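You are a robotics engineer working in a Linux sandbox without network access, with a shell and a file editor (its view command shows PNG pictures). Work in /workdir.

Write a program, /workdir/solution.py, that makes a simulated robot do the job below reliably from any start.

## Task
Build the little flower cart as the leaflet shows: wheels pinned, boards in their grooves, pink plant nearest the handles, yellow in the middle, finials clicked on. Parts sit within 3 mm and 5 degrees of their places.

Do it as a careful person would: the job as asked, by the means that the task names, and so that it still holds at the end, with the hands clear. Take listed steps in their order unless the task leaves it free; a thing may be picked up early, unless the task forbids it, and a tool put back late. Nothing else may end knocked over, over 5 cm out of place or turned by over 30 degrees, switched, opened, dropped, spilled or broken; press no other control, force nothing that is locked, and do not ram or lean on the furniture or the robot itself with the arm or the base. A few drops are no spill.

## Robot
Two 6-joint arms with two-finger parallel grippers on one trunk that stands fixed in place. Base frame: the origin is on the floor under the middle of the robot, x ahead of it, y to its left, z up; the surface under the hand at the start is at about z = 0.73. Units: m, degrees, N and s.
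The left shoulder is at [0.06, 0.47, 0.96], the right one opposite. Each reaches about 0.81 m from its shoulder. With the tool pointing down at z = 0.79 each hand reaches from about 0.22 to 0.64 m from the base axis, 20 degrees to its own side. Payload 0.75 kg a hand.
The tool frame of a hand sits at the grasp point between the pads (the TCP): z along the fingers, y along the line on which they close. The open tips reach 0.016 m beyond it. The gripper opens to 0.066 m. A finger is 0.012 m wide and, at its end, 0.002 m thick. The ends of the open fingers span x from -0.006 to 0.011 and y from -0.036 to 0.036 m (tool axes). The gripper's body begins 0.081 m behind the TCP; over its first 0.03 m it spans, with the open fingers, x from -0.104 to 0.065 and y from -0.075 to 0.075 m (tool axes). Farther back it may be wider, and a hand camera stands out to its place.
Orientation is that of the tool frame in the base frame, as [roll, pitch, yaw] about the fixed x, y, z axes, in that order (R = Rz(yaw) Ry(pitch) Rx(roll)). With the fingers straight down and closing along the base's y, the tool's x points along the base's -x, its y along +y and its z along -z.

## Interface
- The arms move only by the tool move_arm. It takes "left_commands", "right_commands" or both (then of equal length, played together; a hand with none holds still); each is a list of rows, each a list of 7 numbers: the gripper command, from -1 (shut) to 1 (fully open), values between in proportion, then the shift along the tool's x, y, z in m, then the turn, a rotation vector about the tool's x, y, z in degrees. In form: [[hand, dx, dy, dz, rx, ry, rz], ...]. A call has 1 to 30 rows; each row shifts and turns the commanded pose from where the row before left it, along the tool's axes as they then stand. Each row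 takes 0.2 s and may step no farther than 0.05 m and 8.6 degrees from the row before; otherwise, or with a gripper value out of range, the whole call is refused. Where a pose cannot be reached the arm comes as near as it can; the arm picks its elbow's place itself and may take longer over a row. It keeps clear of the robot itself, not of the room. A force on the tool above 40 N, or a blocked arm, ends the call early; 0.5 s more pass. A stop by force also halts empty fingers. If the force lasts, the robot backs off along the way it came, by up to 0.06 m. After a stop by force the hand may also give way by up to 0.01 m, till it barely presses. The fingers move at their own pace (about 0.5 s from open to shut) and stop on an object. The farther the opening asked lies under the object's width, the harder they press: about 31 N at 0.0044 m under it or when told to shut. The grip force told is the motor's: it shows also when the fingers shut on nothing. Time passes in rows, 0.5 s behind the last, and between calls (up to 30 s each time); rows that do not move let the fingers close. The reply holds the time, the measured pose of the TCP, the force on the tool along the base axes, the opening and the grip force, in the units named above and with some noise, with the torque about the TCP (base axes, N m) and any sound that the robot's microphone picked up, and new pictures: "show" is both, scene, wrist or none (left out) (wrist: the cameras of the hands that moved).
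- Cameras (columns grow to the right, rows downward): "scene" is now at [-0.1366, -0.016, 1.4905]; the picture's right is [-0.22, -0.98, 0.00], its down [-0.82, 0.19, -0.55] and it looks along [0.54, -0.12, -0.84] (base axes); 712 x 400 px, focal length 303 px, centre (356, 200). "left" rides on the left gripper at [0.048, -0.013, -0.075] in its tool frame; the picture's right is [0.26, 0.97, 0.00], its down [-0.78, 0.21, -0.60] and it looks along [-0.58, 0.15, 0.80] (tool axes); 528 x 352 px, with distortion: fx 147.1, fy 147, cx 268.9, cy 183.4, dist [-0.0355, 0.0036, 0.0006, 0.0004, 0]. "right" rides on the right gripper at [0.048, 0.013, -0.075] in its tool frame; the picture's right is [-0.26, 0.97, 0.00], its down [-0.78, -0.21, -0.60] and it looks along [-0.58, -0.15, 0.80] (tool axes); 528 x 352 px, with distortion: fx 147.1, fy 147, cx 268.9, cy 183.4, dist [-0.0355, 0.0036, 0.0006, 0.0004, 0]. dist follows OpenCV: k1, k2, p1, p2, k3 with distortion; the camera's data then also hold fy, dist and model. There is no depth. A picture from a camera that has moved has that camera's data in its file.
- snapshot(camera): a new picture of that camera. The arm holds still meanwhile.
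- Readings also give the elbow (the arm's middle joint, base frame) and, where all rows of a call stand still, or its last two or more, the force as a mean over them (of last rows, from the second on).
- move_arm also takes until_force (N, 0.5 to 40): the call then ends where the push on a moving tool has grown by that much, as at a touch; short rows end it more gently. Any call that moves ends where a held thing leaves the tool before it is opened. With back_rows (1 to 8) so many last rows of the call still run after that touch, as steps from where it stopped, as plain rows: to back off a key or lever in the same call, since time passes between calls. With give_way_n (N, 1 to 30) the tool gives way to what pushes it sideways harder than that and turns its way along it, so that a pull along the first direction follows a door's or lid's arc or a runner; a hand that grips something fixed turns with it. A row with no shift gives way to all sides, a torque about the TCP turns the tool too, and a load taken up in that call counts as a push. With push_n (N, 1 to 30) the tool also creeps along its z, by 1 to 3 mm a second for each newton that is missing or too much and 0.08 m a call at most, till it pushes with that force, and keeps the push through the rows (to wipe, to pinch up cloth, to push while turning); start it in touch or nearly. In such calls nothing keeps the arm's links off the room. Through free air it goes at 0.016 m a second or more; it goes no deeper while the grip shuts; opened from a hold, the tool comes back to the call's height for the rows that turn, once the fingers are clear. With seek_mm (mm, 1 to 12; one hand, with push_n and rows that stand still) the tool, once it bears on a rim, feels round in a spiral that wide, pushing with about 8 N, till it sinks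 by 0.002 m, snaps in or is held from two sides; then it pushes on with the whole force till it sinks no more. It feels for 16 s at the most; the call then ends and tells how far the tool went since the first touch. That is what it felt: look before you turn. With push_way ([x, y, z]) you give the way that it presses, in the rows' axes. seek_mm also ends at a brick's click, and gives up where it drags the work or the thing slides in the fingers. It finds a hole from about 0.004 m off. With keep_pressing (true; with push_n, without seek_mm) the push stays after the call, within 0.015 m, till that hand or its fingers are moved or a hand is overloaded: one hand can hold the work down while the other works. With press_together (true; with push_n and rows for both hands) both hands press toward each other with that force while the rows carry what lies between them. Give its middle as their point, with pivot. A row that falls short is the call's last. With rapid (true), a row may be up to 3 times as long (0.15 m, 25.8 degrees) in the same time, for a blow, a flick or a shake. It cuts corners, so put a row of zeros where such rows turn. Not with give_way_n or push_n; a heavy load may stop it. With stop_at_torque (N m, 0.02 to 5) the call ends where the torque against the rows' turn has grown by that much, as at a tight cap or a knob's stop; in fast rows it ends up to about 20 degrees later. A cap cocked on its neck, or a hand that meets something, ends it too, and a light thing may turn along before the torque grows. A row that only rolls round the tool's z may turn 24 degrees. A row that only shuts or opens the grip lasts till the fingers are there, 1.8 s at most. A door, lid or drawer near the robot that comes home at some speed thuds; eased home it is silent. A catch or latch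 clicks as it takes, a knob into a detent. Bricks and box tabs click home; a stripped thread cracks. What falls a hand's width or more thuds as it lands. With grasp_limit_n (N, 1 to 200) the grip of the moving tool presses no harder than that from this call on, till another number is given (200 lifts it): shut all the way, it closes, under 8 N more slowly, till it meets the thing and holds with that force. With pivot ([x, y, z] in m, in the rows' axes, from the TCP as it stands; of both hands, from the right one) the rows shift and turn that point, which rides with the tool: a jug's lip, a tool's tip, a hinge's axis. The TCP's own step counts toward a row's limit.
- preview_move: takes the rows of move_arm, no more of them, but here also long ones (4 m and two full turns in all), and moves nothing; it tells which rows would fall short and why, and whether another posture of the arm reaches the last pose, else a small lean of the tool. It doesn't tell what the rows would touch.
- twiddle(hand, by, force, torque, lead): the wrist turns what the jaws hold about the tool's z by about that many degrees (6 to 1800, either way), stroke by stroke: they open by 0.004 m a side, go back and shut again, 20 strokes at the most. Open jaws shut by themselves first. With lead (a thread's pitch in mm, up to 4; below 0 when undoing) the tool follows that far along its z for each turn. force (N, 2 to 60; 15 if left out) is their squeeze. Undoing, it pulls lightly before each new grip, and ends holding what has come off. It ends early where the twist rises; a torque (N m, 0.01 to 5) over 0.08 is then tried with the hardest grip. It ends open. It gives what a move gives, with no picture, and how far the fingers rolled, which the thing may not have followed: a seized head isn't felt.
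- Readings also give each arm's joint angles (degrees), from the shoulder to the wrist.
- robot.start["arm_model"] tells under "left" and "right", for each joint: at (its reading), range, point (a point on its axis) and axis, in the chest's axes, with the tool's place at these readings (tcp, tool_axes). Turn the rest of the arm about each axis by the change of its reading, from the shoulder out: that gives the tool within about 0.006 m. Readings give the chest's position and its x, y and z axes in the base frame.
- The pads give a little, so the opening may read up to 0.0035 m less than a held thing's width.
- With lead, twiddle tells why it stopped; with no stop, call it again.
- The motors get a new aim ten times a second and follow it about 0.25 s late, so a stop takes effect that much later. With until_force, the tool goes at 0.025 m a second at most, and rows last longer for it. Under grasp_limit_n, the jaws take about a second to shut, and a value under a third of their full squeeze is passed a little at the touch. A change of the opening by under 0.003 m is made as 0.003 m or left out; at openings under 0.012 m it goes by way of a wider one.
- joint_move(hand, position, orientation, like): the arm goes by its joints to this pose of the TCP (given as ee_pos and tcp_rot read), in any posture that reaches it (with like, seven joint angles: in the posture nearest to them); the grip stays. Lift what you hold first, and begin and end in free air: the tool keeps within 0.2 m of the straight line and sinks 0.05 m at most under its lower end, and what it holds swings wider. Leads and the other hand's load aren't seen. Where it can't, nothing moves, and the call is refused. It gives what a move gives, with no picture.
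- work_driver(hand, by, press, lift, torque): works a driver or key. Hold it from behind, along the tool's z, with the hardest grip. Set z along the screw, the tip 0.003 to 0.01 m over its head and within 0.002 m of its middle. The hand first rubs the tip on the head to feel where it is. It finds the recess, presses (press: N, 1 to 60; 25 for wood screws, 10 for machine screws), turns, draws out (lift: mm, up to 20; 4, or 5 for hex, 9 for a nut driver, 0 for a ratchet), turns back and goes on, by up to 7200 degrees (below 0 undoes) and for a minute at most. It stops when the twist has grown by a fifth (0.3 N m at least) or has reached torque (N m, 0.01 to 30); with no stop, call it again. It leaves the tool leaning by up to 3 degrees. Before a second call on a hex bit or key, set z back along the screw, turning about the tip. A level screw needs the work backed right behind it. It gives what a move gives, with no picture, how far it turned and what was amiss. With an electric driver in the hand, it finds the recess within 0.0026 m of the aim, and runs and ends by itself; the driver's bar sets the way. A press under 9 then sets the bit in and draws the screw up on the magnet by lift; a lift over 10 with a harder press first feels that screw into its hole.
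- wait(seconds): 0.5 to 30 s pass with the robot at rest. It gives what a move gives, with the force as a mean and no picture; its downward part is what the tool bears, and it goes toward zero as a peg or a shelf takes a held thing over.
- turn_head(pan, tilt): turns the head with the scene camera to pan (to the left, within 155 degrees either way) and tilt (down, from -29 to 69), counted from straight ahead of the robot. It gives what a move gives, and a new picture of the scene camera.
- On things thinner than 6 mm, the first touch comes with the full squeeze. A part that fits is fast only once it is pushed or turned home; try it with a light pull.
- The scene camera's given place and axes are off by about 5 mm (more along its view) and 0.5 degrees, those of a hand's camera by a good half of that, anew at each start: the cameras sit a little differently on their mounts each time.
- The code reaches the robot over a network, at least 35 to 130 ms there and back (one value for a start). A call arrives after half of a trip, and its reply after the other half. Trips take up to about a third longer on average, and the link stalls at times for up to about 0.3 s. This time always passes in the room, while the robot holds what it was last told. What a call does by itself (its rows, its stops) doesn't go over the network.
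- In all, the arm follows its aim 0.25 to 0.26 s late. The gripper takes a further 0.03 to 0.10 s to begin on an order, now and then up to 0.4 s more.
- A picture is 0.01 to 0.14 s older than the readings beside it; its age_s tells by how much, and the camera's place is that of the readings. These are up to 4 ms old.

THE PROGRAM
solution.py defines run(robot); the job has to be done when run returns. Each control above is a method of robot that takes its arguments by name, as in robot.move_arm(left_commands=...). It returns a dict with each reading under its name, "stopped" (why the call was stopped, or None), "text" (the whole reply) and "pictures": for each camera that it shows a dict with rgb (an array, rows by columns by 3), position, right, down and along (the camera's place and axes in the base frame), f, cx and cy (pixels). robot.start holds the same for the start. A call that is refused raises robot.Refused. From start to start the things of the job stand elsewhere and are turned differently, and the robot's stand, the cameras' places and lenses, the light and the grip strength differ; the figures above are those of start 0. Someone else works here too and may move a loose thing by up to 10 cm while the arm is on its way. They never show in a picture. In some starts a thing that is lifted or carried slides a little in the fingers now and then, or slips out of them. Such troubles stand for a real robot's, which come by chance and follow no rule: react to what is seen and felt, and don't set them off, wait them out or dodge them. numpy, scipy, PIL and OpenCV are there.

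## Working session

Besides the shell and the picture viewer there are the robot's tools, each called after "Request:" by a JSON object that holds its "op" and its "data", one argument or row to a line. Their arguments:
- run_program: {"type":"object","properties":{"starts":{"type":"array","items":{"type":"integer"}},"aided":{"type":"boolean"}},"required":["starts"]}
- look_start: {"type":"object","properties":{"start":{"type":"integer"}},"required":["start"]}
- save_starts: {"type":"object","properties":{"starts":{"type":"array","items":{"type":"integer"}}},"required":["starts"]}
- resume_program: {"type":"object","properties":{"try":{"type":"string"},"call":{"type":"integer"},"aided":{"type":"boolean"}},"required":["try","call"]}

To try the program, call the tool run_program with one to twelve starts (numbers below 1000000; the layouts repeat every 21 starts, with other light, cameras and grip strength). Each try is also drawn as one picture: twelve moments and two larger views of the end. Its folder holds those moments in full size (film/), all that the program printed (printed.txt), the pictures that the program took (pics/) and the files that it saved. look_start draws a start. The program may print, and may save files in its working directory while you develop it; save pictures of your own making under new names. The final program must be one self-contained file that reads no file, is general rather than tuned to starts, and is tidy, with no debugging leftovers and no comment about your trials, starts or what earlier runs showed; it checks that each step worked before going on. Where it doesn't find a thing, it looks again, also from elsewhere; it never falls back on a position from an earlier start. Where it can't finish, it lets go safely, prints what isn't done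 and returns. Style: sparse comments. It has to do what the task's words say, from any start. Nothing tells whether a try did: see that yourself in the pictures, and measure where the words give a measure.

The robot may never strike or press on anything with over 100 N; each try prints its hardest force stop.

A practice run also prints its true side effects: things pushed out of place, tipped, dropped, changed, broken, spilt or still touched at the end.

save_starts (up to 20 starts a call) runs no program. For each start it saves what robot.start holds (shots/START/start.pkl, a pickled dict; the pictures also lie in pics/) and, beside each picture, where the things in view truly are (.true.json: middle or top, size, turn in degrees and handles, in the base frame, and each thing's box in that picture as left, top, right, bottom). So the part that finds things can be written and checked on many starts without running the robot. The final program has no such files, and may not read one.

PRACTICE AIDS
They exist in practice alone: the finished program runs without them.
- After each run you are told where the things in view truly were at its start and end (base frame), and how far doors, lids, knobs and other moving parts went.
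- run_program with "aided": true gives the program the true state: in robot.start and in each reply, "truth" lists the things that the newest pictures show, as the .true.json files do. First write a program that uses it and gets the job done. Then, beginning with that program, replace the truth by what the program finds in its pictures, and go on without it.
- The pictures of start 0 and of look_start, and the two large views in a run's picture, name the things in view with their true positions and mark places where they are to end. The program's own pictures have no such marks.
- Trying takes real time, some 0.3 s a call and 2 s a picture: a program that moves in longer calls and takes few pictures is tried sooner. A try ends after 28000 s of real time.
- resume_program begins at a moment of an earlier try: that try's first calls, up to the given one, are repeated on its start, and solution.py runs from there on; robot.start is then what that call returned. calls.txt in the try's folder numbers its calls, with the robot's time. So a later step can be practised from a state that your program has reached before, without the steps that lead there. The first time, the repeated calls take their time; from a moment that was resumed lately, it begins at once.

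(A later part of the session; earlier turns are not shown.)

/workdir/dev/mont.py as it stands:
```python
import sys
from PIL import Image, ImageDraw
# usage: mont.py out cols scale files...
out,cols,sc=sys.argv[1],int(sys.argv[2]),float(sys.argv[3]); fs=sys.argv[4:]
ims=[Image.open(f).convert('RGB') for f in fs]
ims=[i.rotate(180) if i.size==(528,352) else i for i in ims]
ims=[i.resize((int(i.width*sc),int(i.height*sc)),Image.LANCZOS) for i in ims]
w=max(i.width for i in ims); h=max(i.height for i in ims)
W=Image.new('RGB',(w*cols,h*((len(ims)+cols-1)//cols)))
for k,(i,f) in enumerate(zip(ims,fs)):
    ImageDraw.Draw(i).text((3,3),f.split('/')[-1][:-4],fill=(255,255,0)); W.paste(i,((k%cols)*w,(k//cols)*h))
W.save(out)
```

View /workdir/pics/a.png

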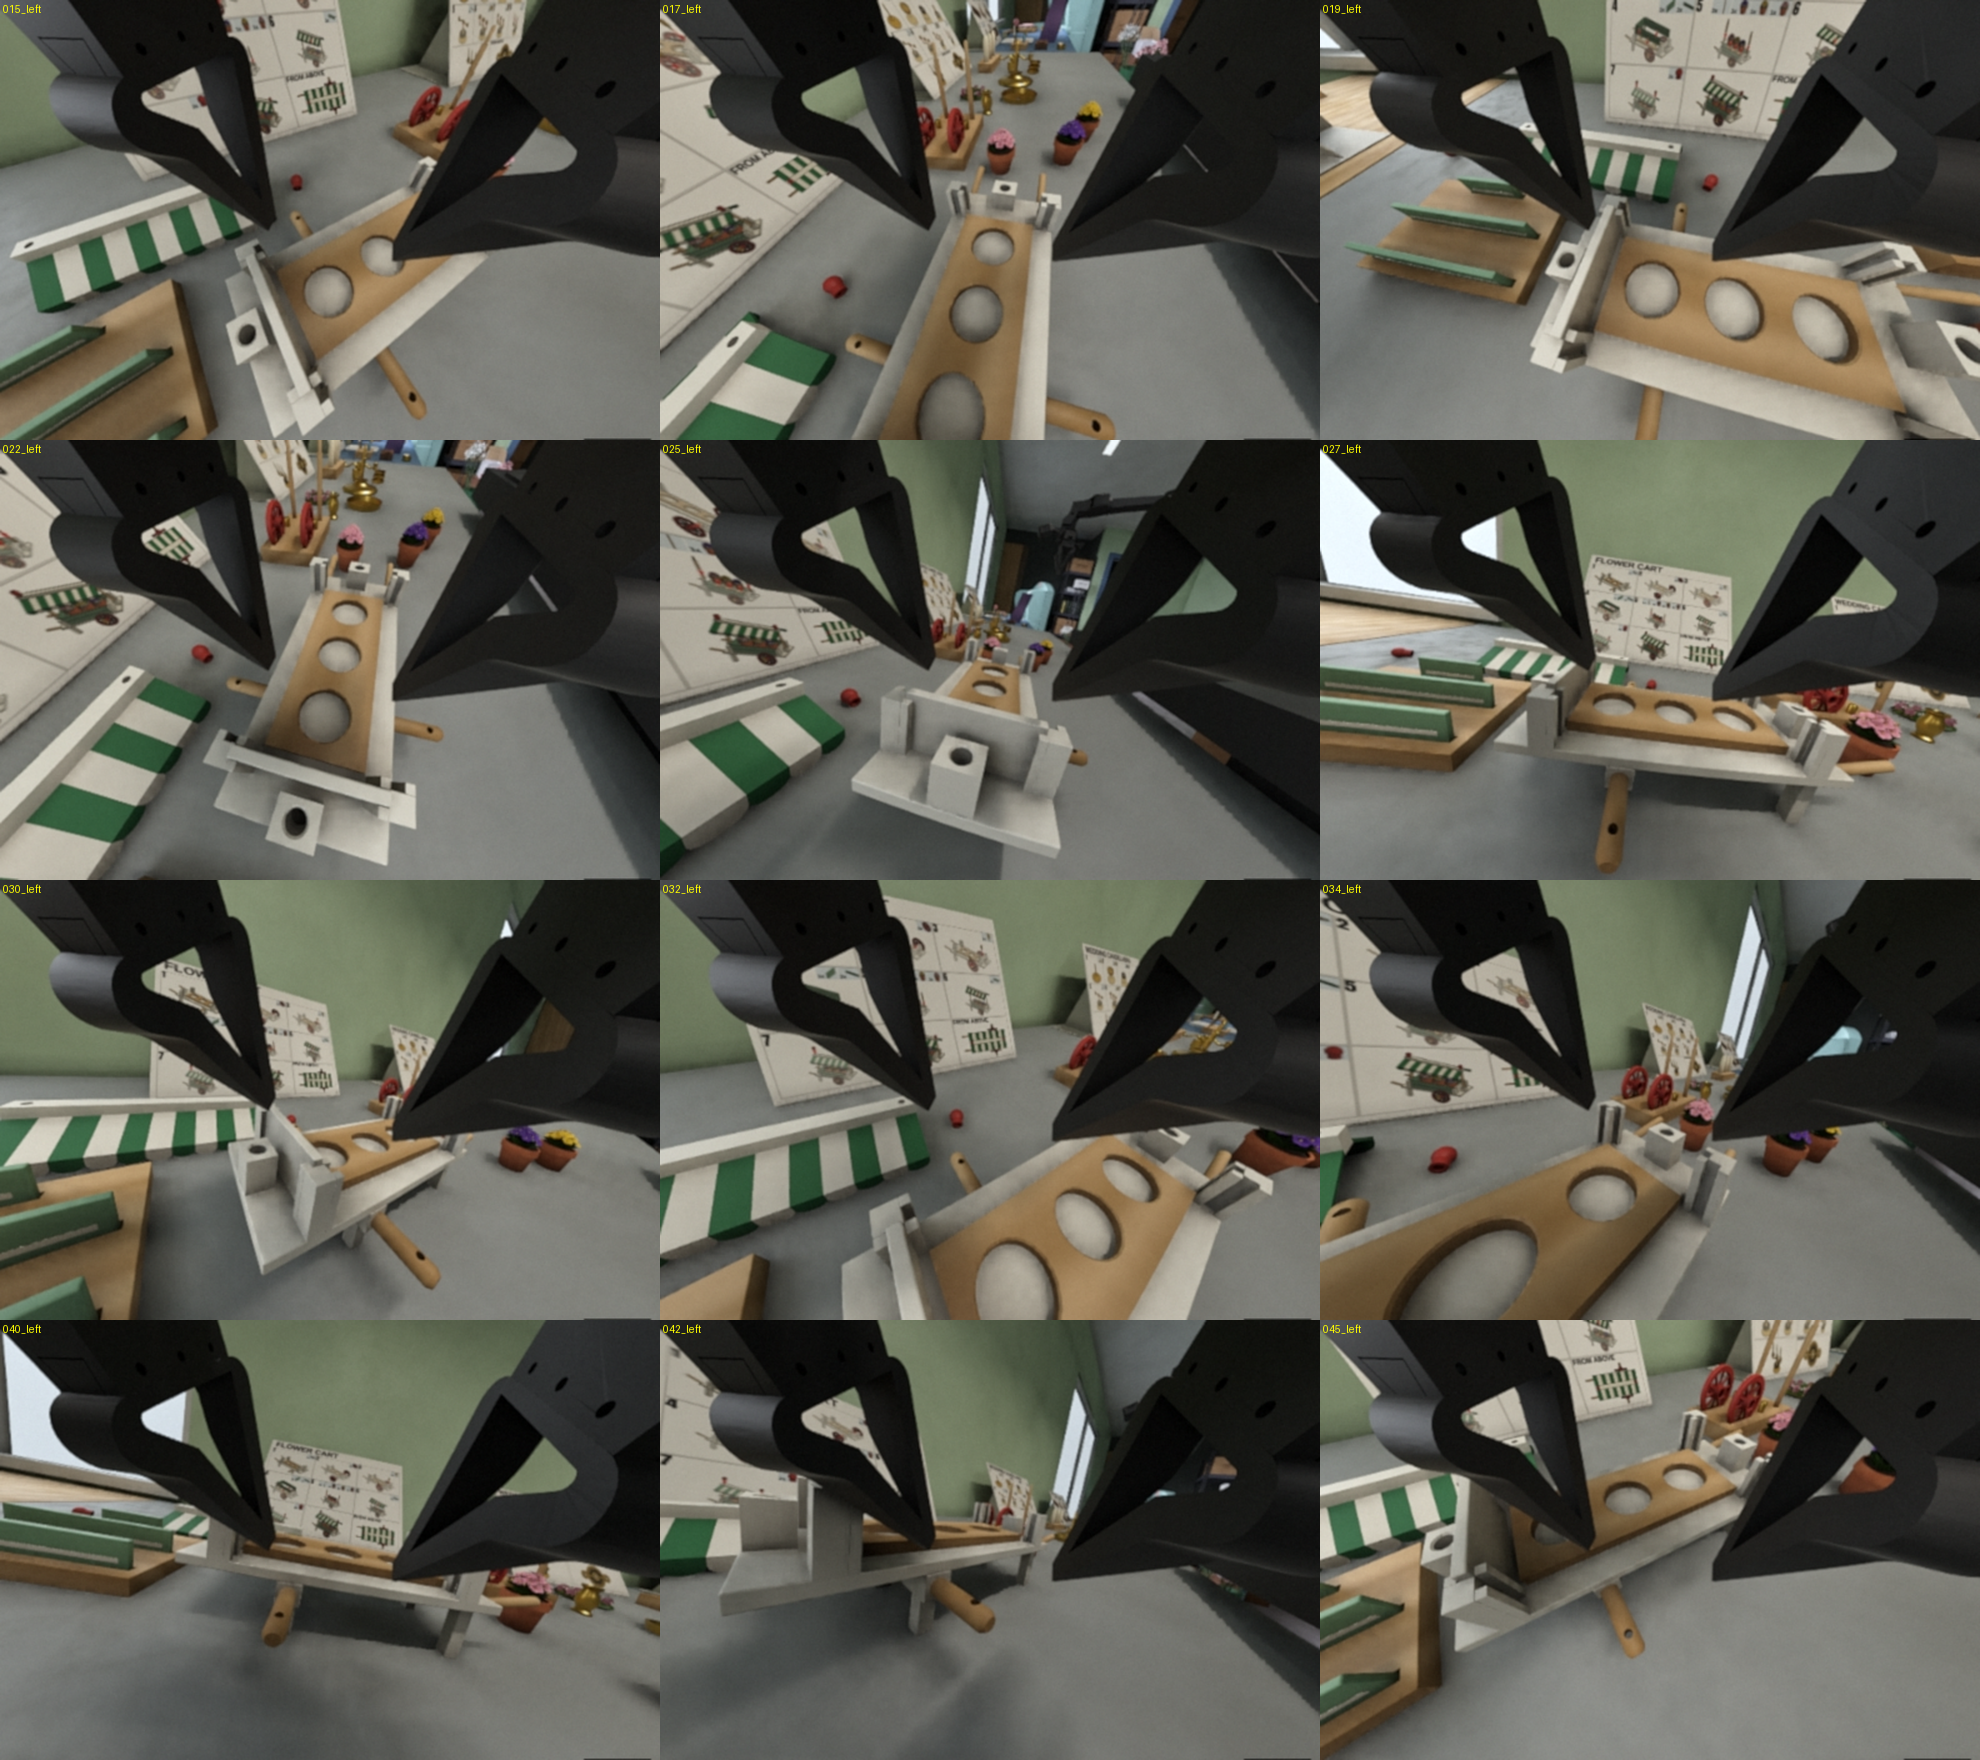

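```bash
cd /workdir; P=runs/004_start0/pics; python3 dev/mont.py pics/a.png 3 1.25 $P/0{50,52,55,57,60,65,67,70,75,77,80,82}_left.png;  python3 dev/mont.py pics/b.png 3 1.25 $P/{090,094,099,104,108,113,118,122,127,132,136}_right.png
```

```text
(no output)
```

View /workdir/pics/a.png

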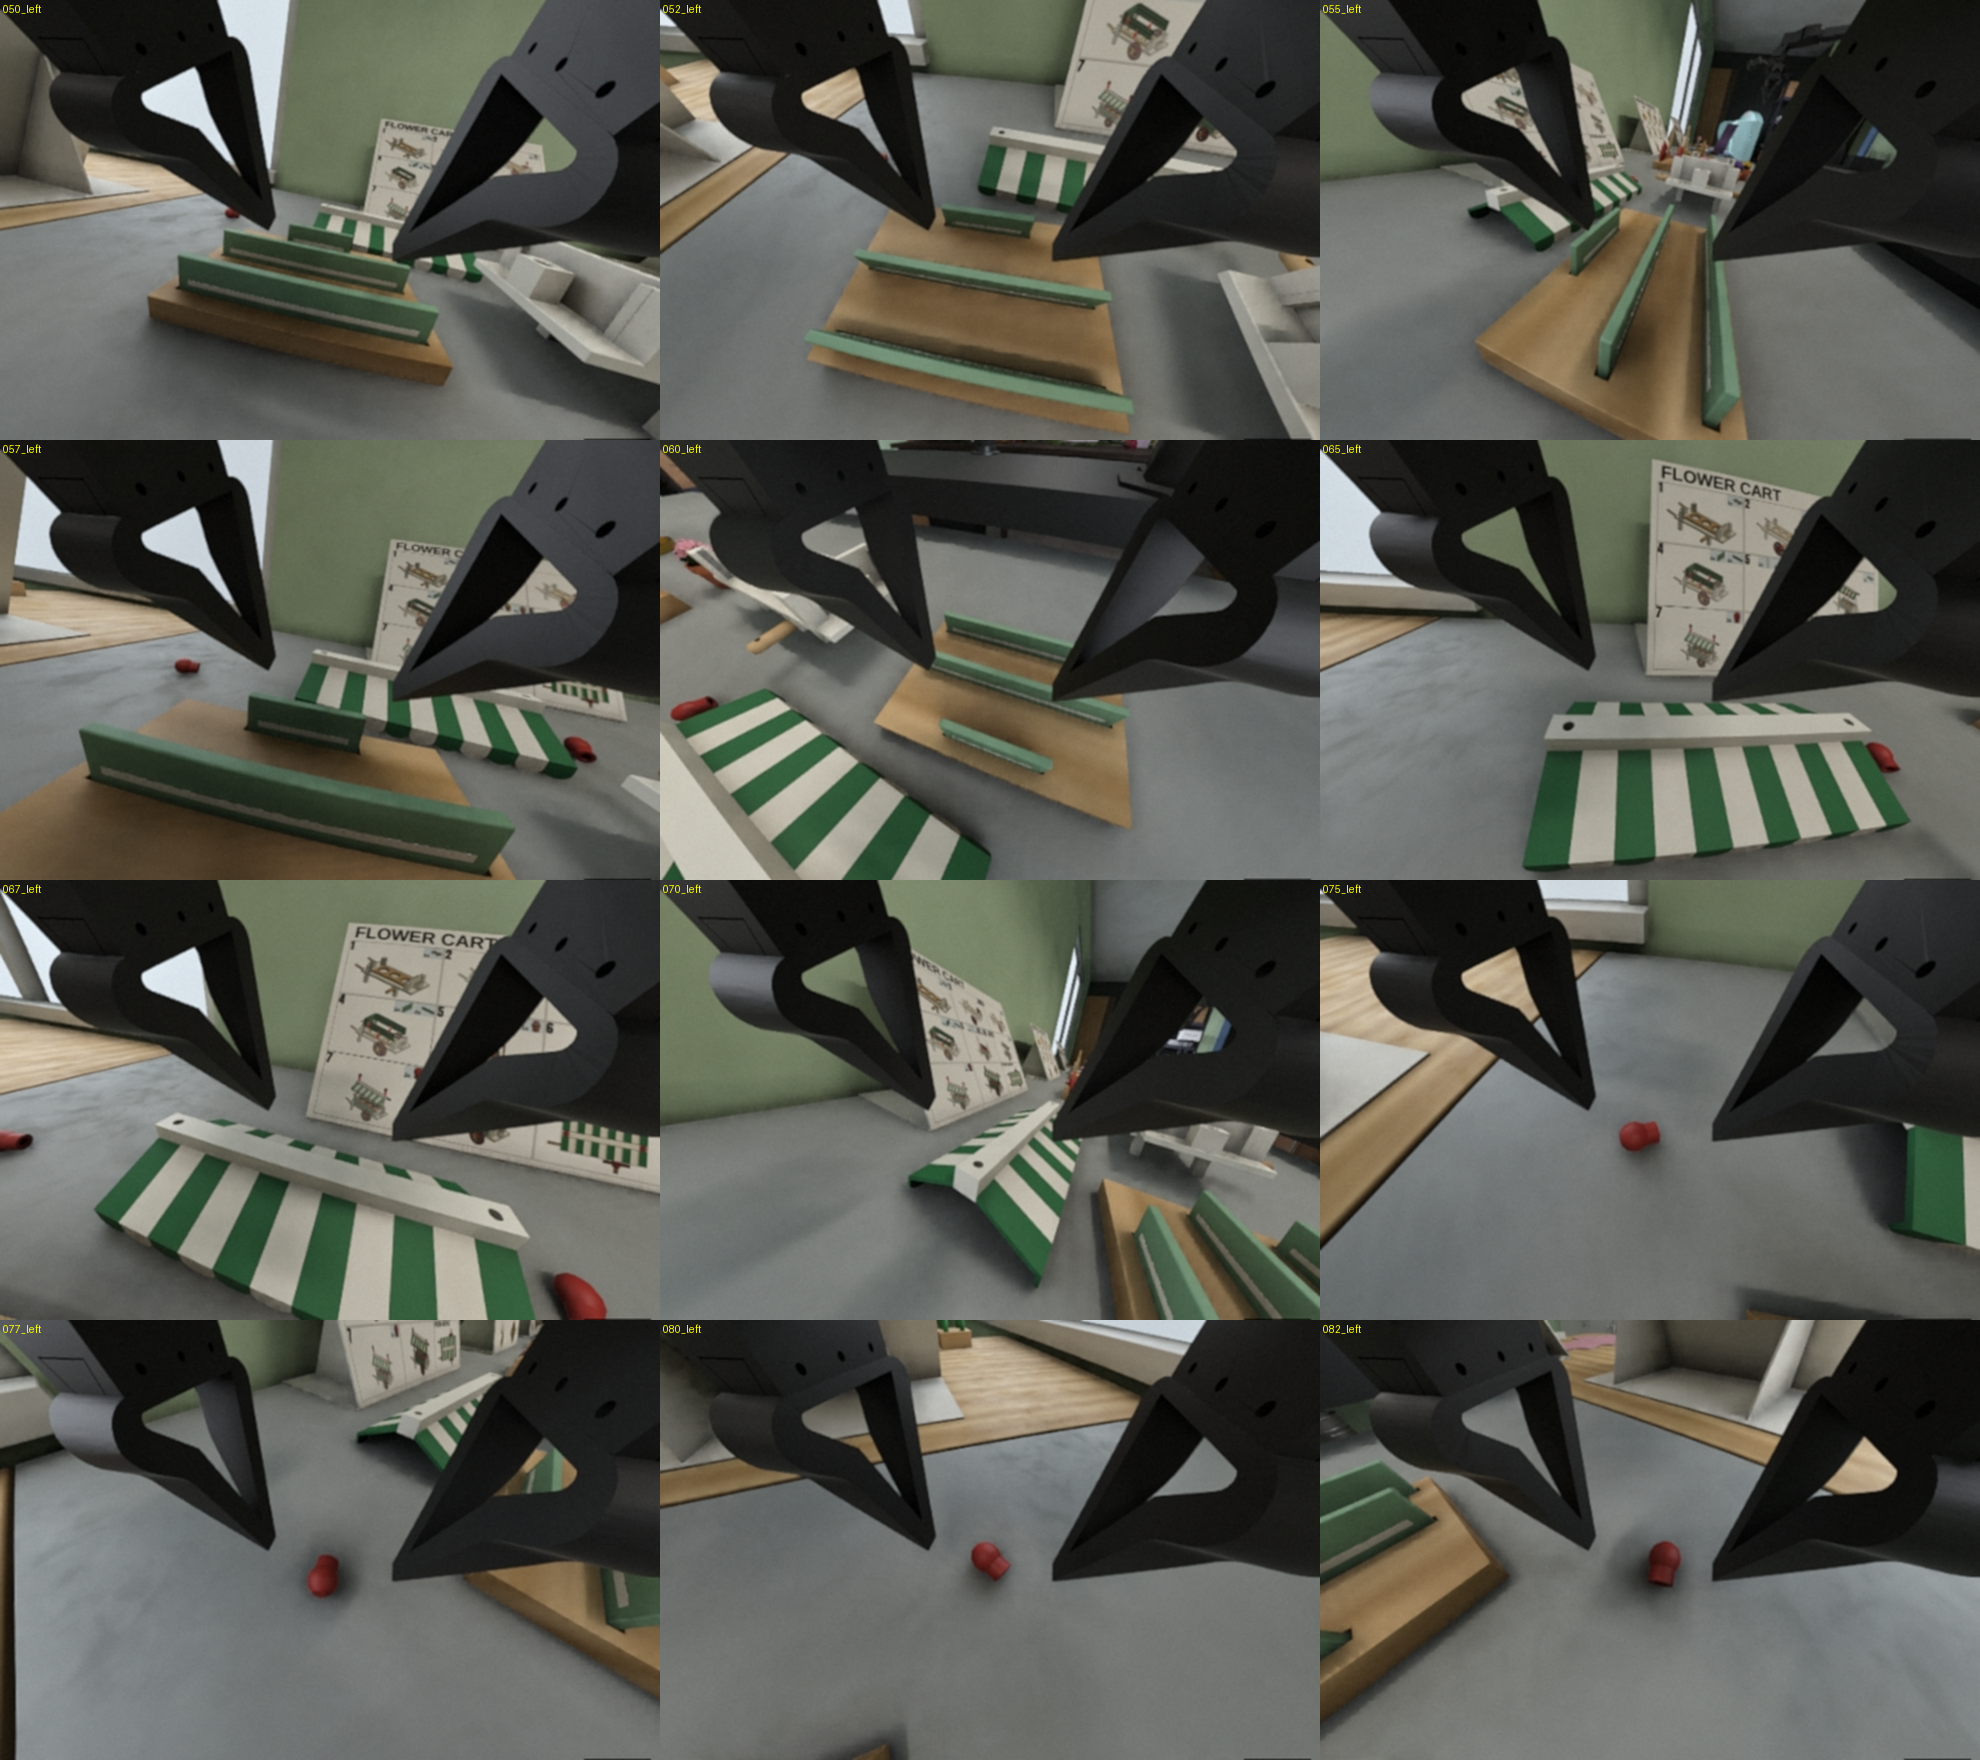

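View /workdir/pics/b.png

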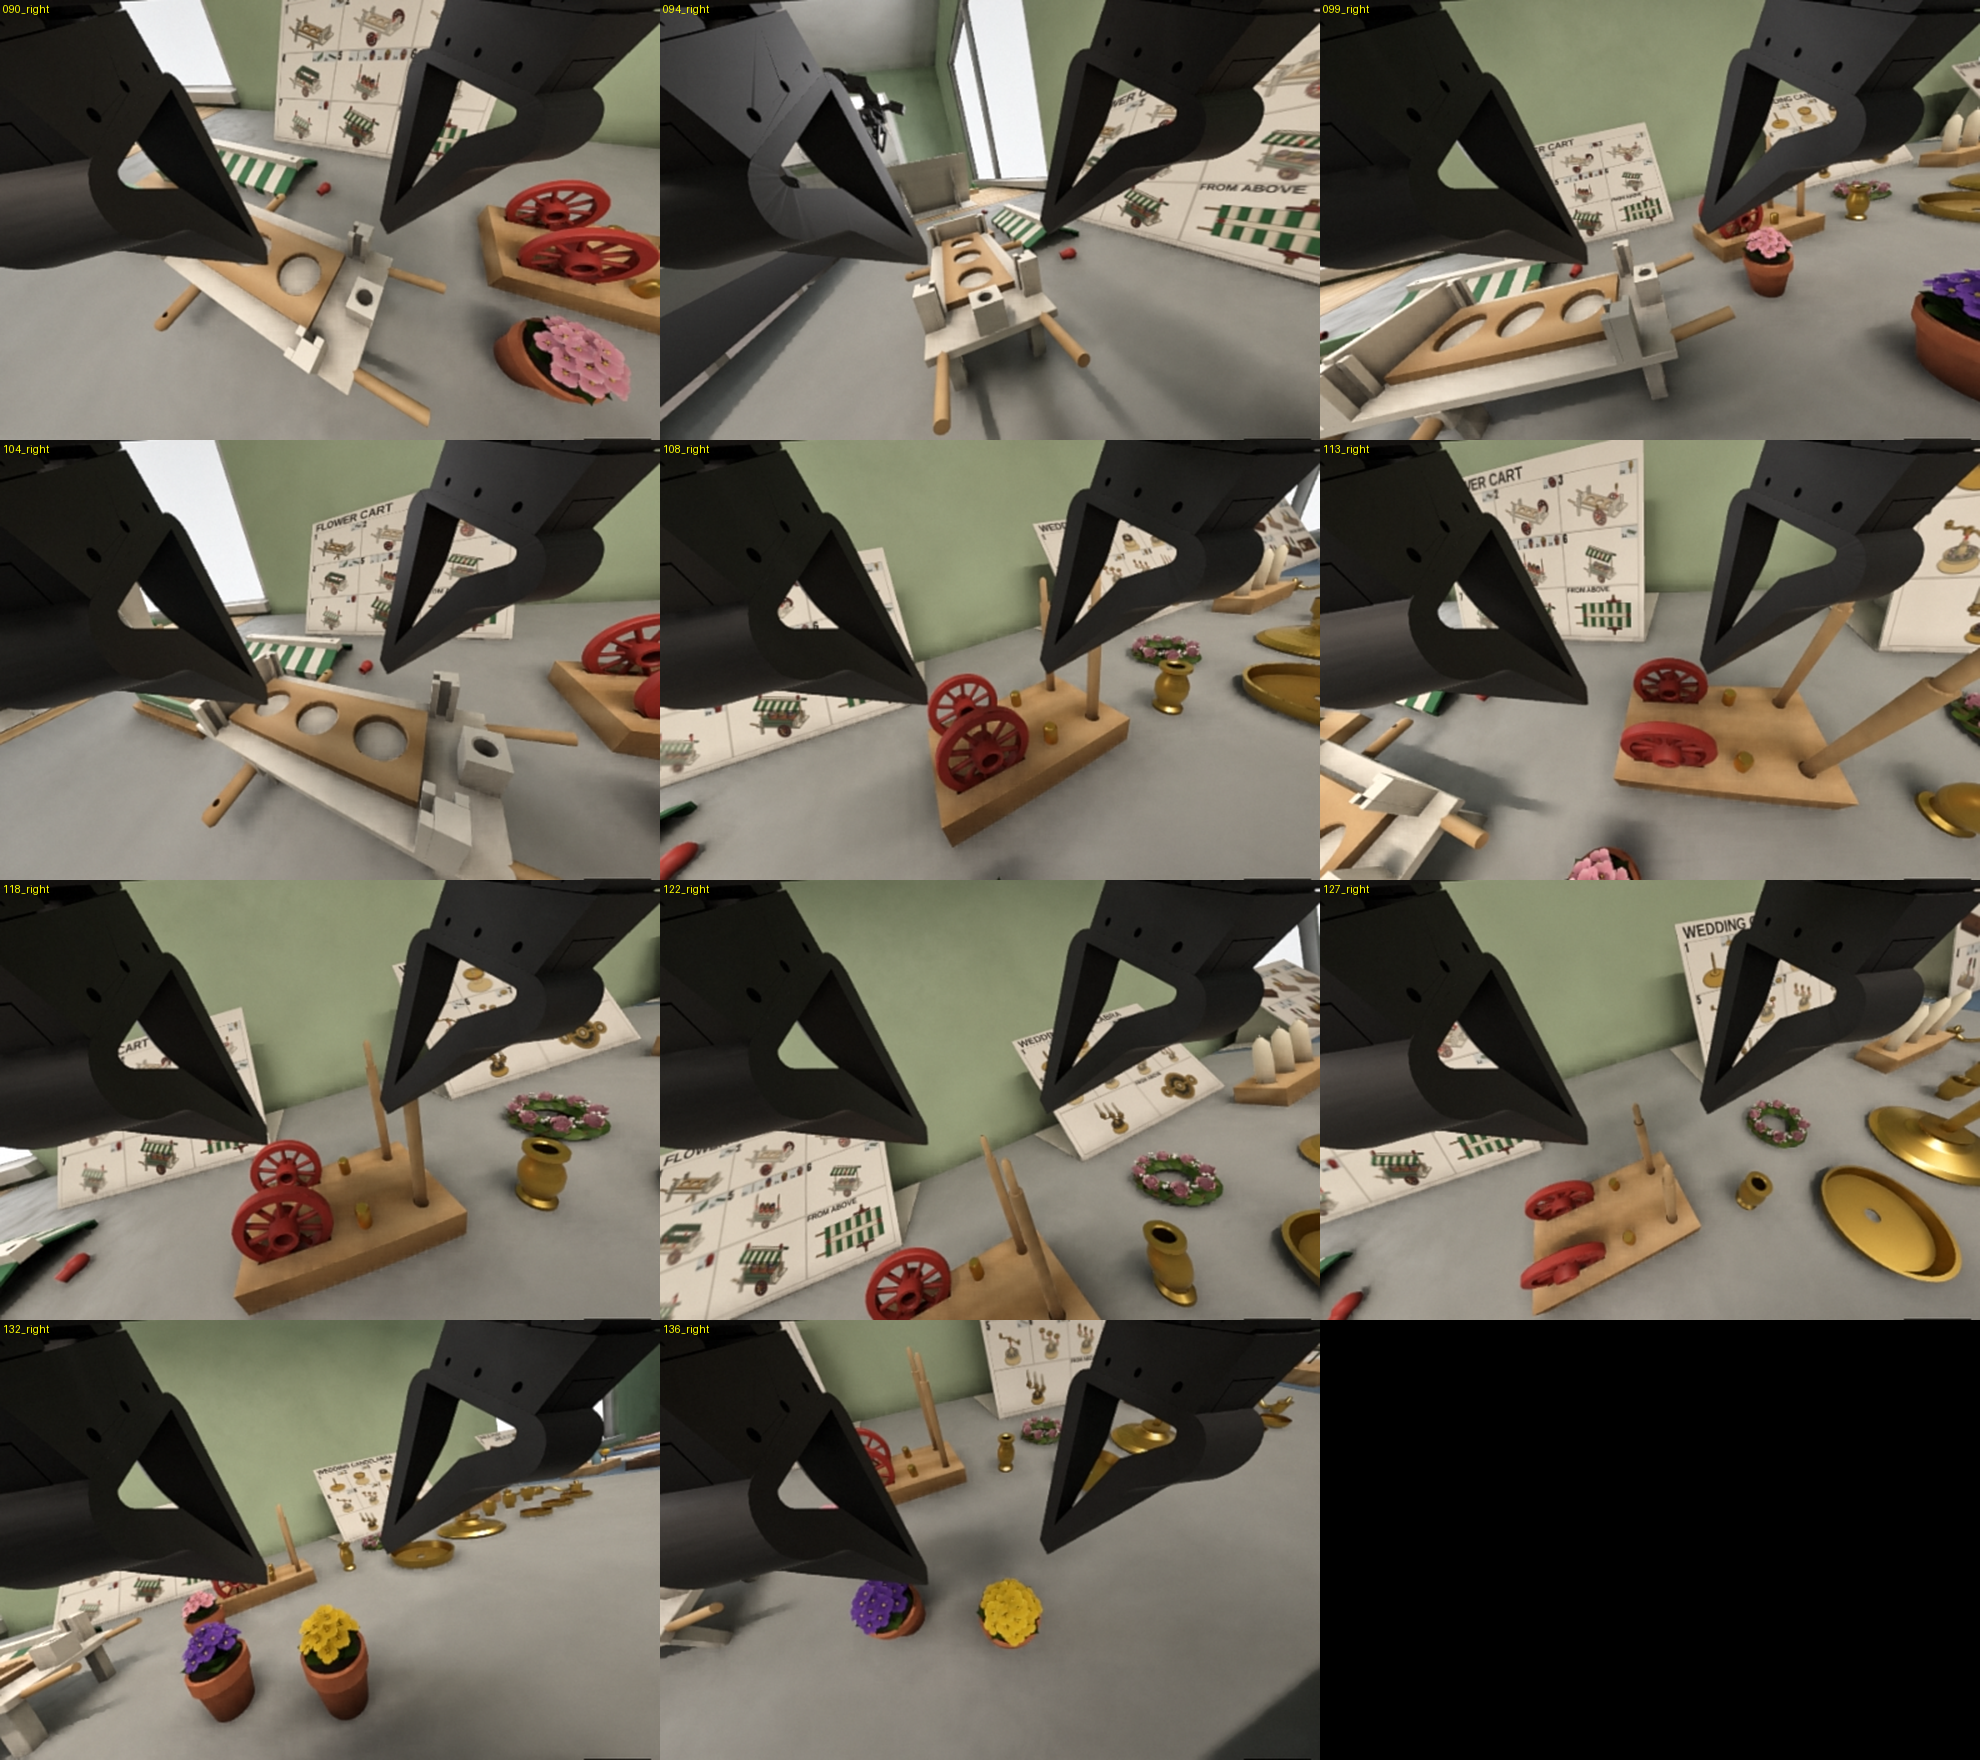

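```bash
cd /workdir; cat > dev/zoom.py <<'EOF'
import sys
from PIL import Image, ImageDraw
# zoom.py out scale file x0 y0 x1 y1 [file x0 y0 x1 y1 ...]  (coords in the 180-rotated picture for hand cams)
out,sc=sys.argv[1],float(sys.argv[2]); a=sys.argv[3:]; ims=[]
for k in range(0,len(a),5):
    i=Image.open(a[k]).convert('RGB'); i=i.rotate(180) if i.size==(528,352) else i
    b=[int(x) for x in a[k+1:k+5]]; i=i.crop(b); i=i.resize((int(i.width*sc),int(i.height*sc)),Image.BICUBIC)
    d=ImageDraw.Draw(i)
    for x in range((b[0]//20+1)*20,b[2],20): d.line([((x-b[0])*sc,0),((x-b[0])*sc,6)],fill=(255,255,0)); d.text(((x-b[0])*sc+2,5),str(x),fill=(255,255,0))
    for y in range((b[1]//20+1)*20,b[3],20): d.line([(0,(y-b[1])*sc),(6,(y-b[1])*sc)],fill=(255,255,0)); d.text((7,(y-b[1])*sc-4),str(y),fill=(255,255,0))
    ims.append(i)
rows=[[]]
for i in ims:
    if sum(j.width for j in rows[-1])+i.width>1900: rows.append([])
    rows[-1].append(i)
W=Image.new('RGB',(max(sum(j.width for j in r) for r in rows),sum(max(j.height for j in r) for r in rows))); y=0
for r in rows:
    x=0
    for j in r: W.paste(j,(x,y)); x+=j.width
    y+=max(j.height for j in r)
W.save(out)
EOF
P=runs/004_start0/pics; python3 dev/zoom.py pics/a.png 6 $P/022_left.png 155 215 345 345 $P/090_right.png 215 170 335 320 $P/104_right.png 320 175 430 340 $P/108_right.png 205 175 330 295 $P/113_right.png 230 165 310 275
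```

```text
(no output)
```

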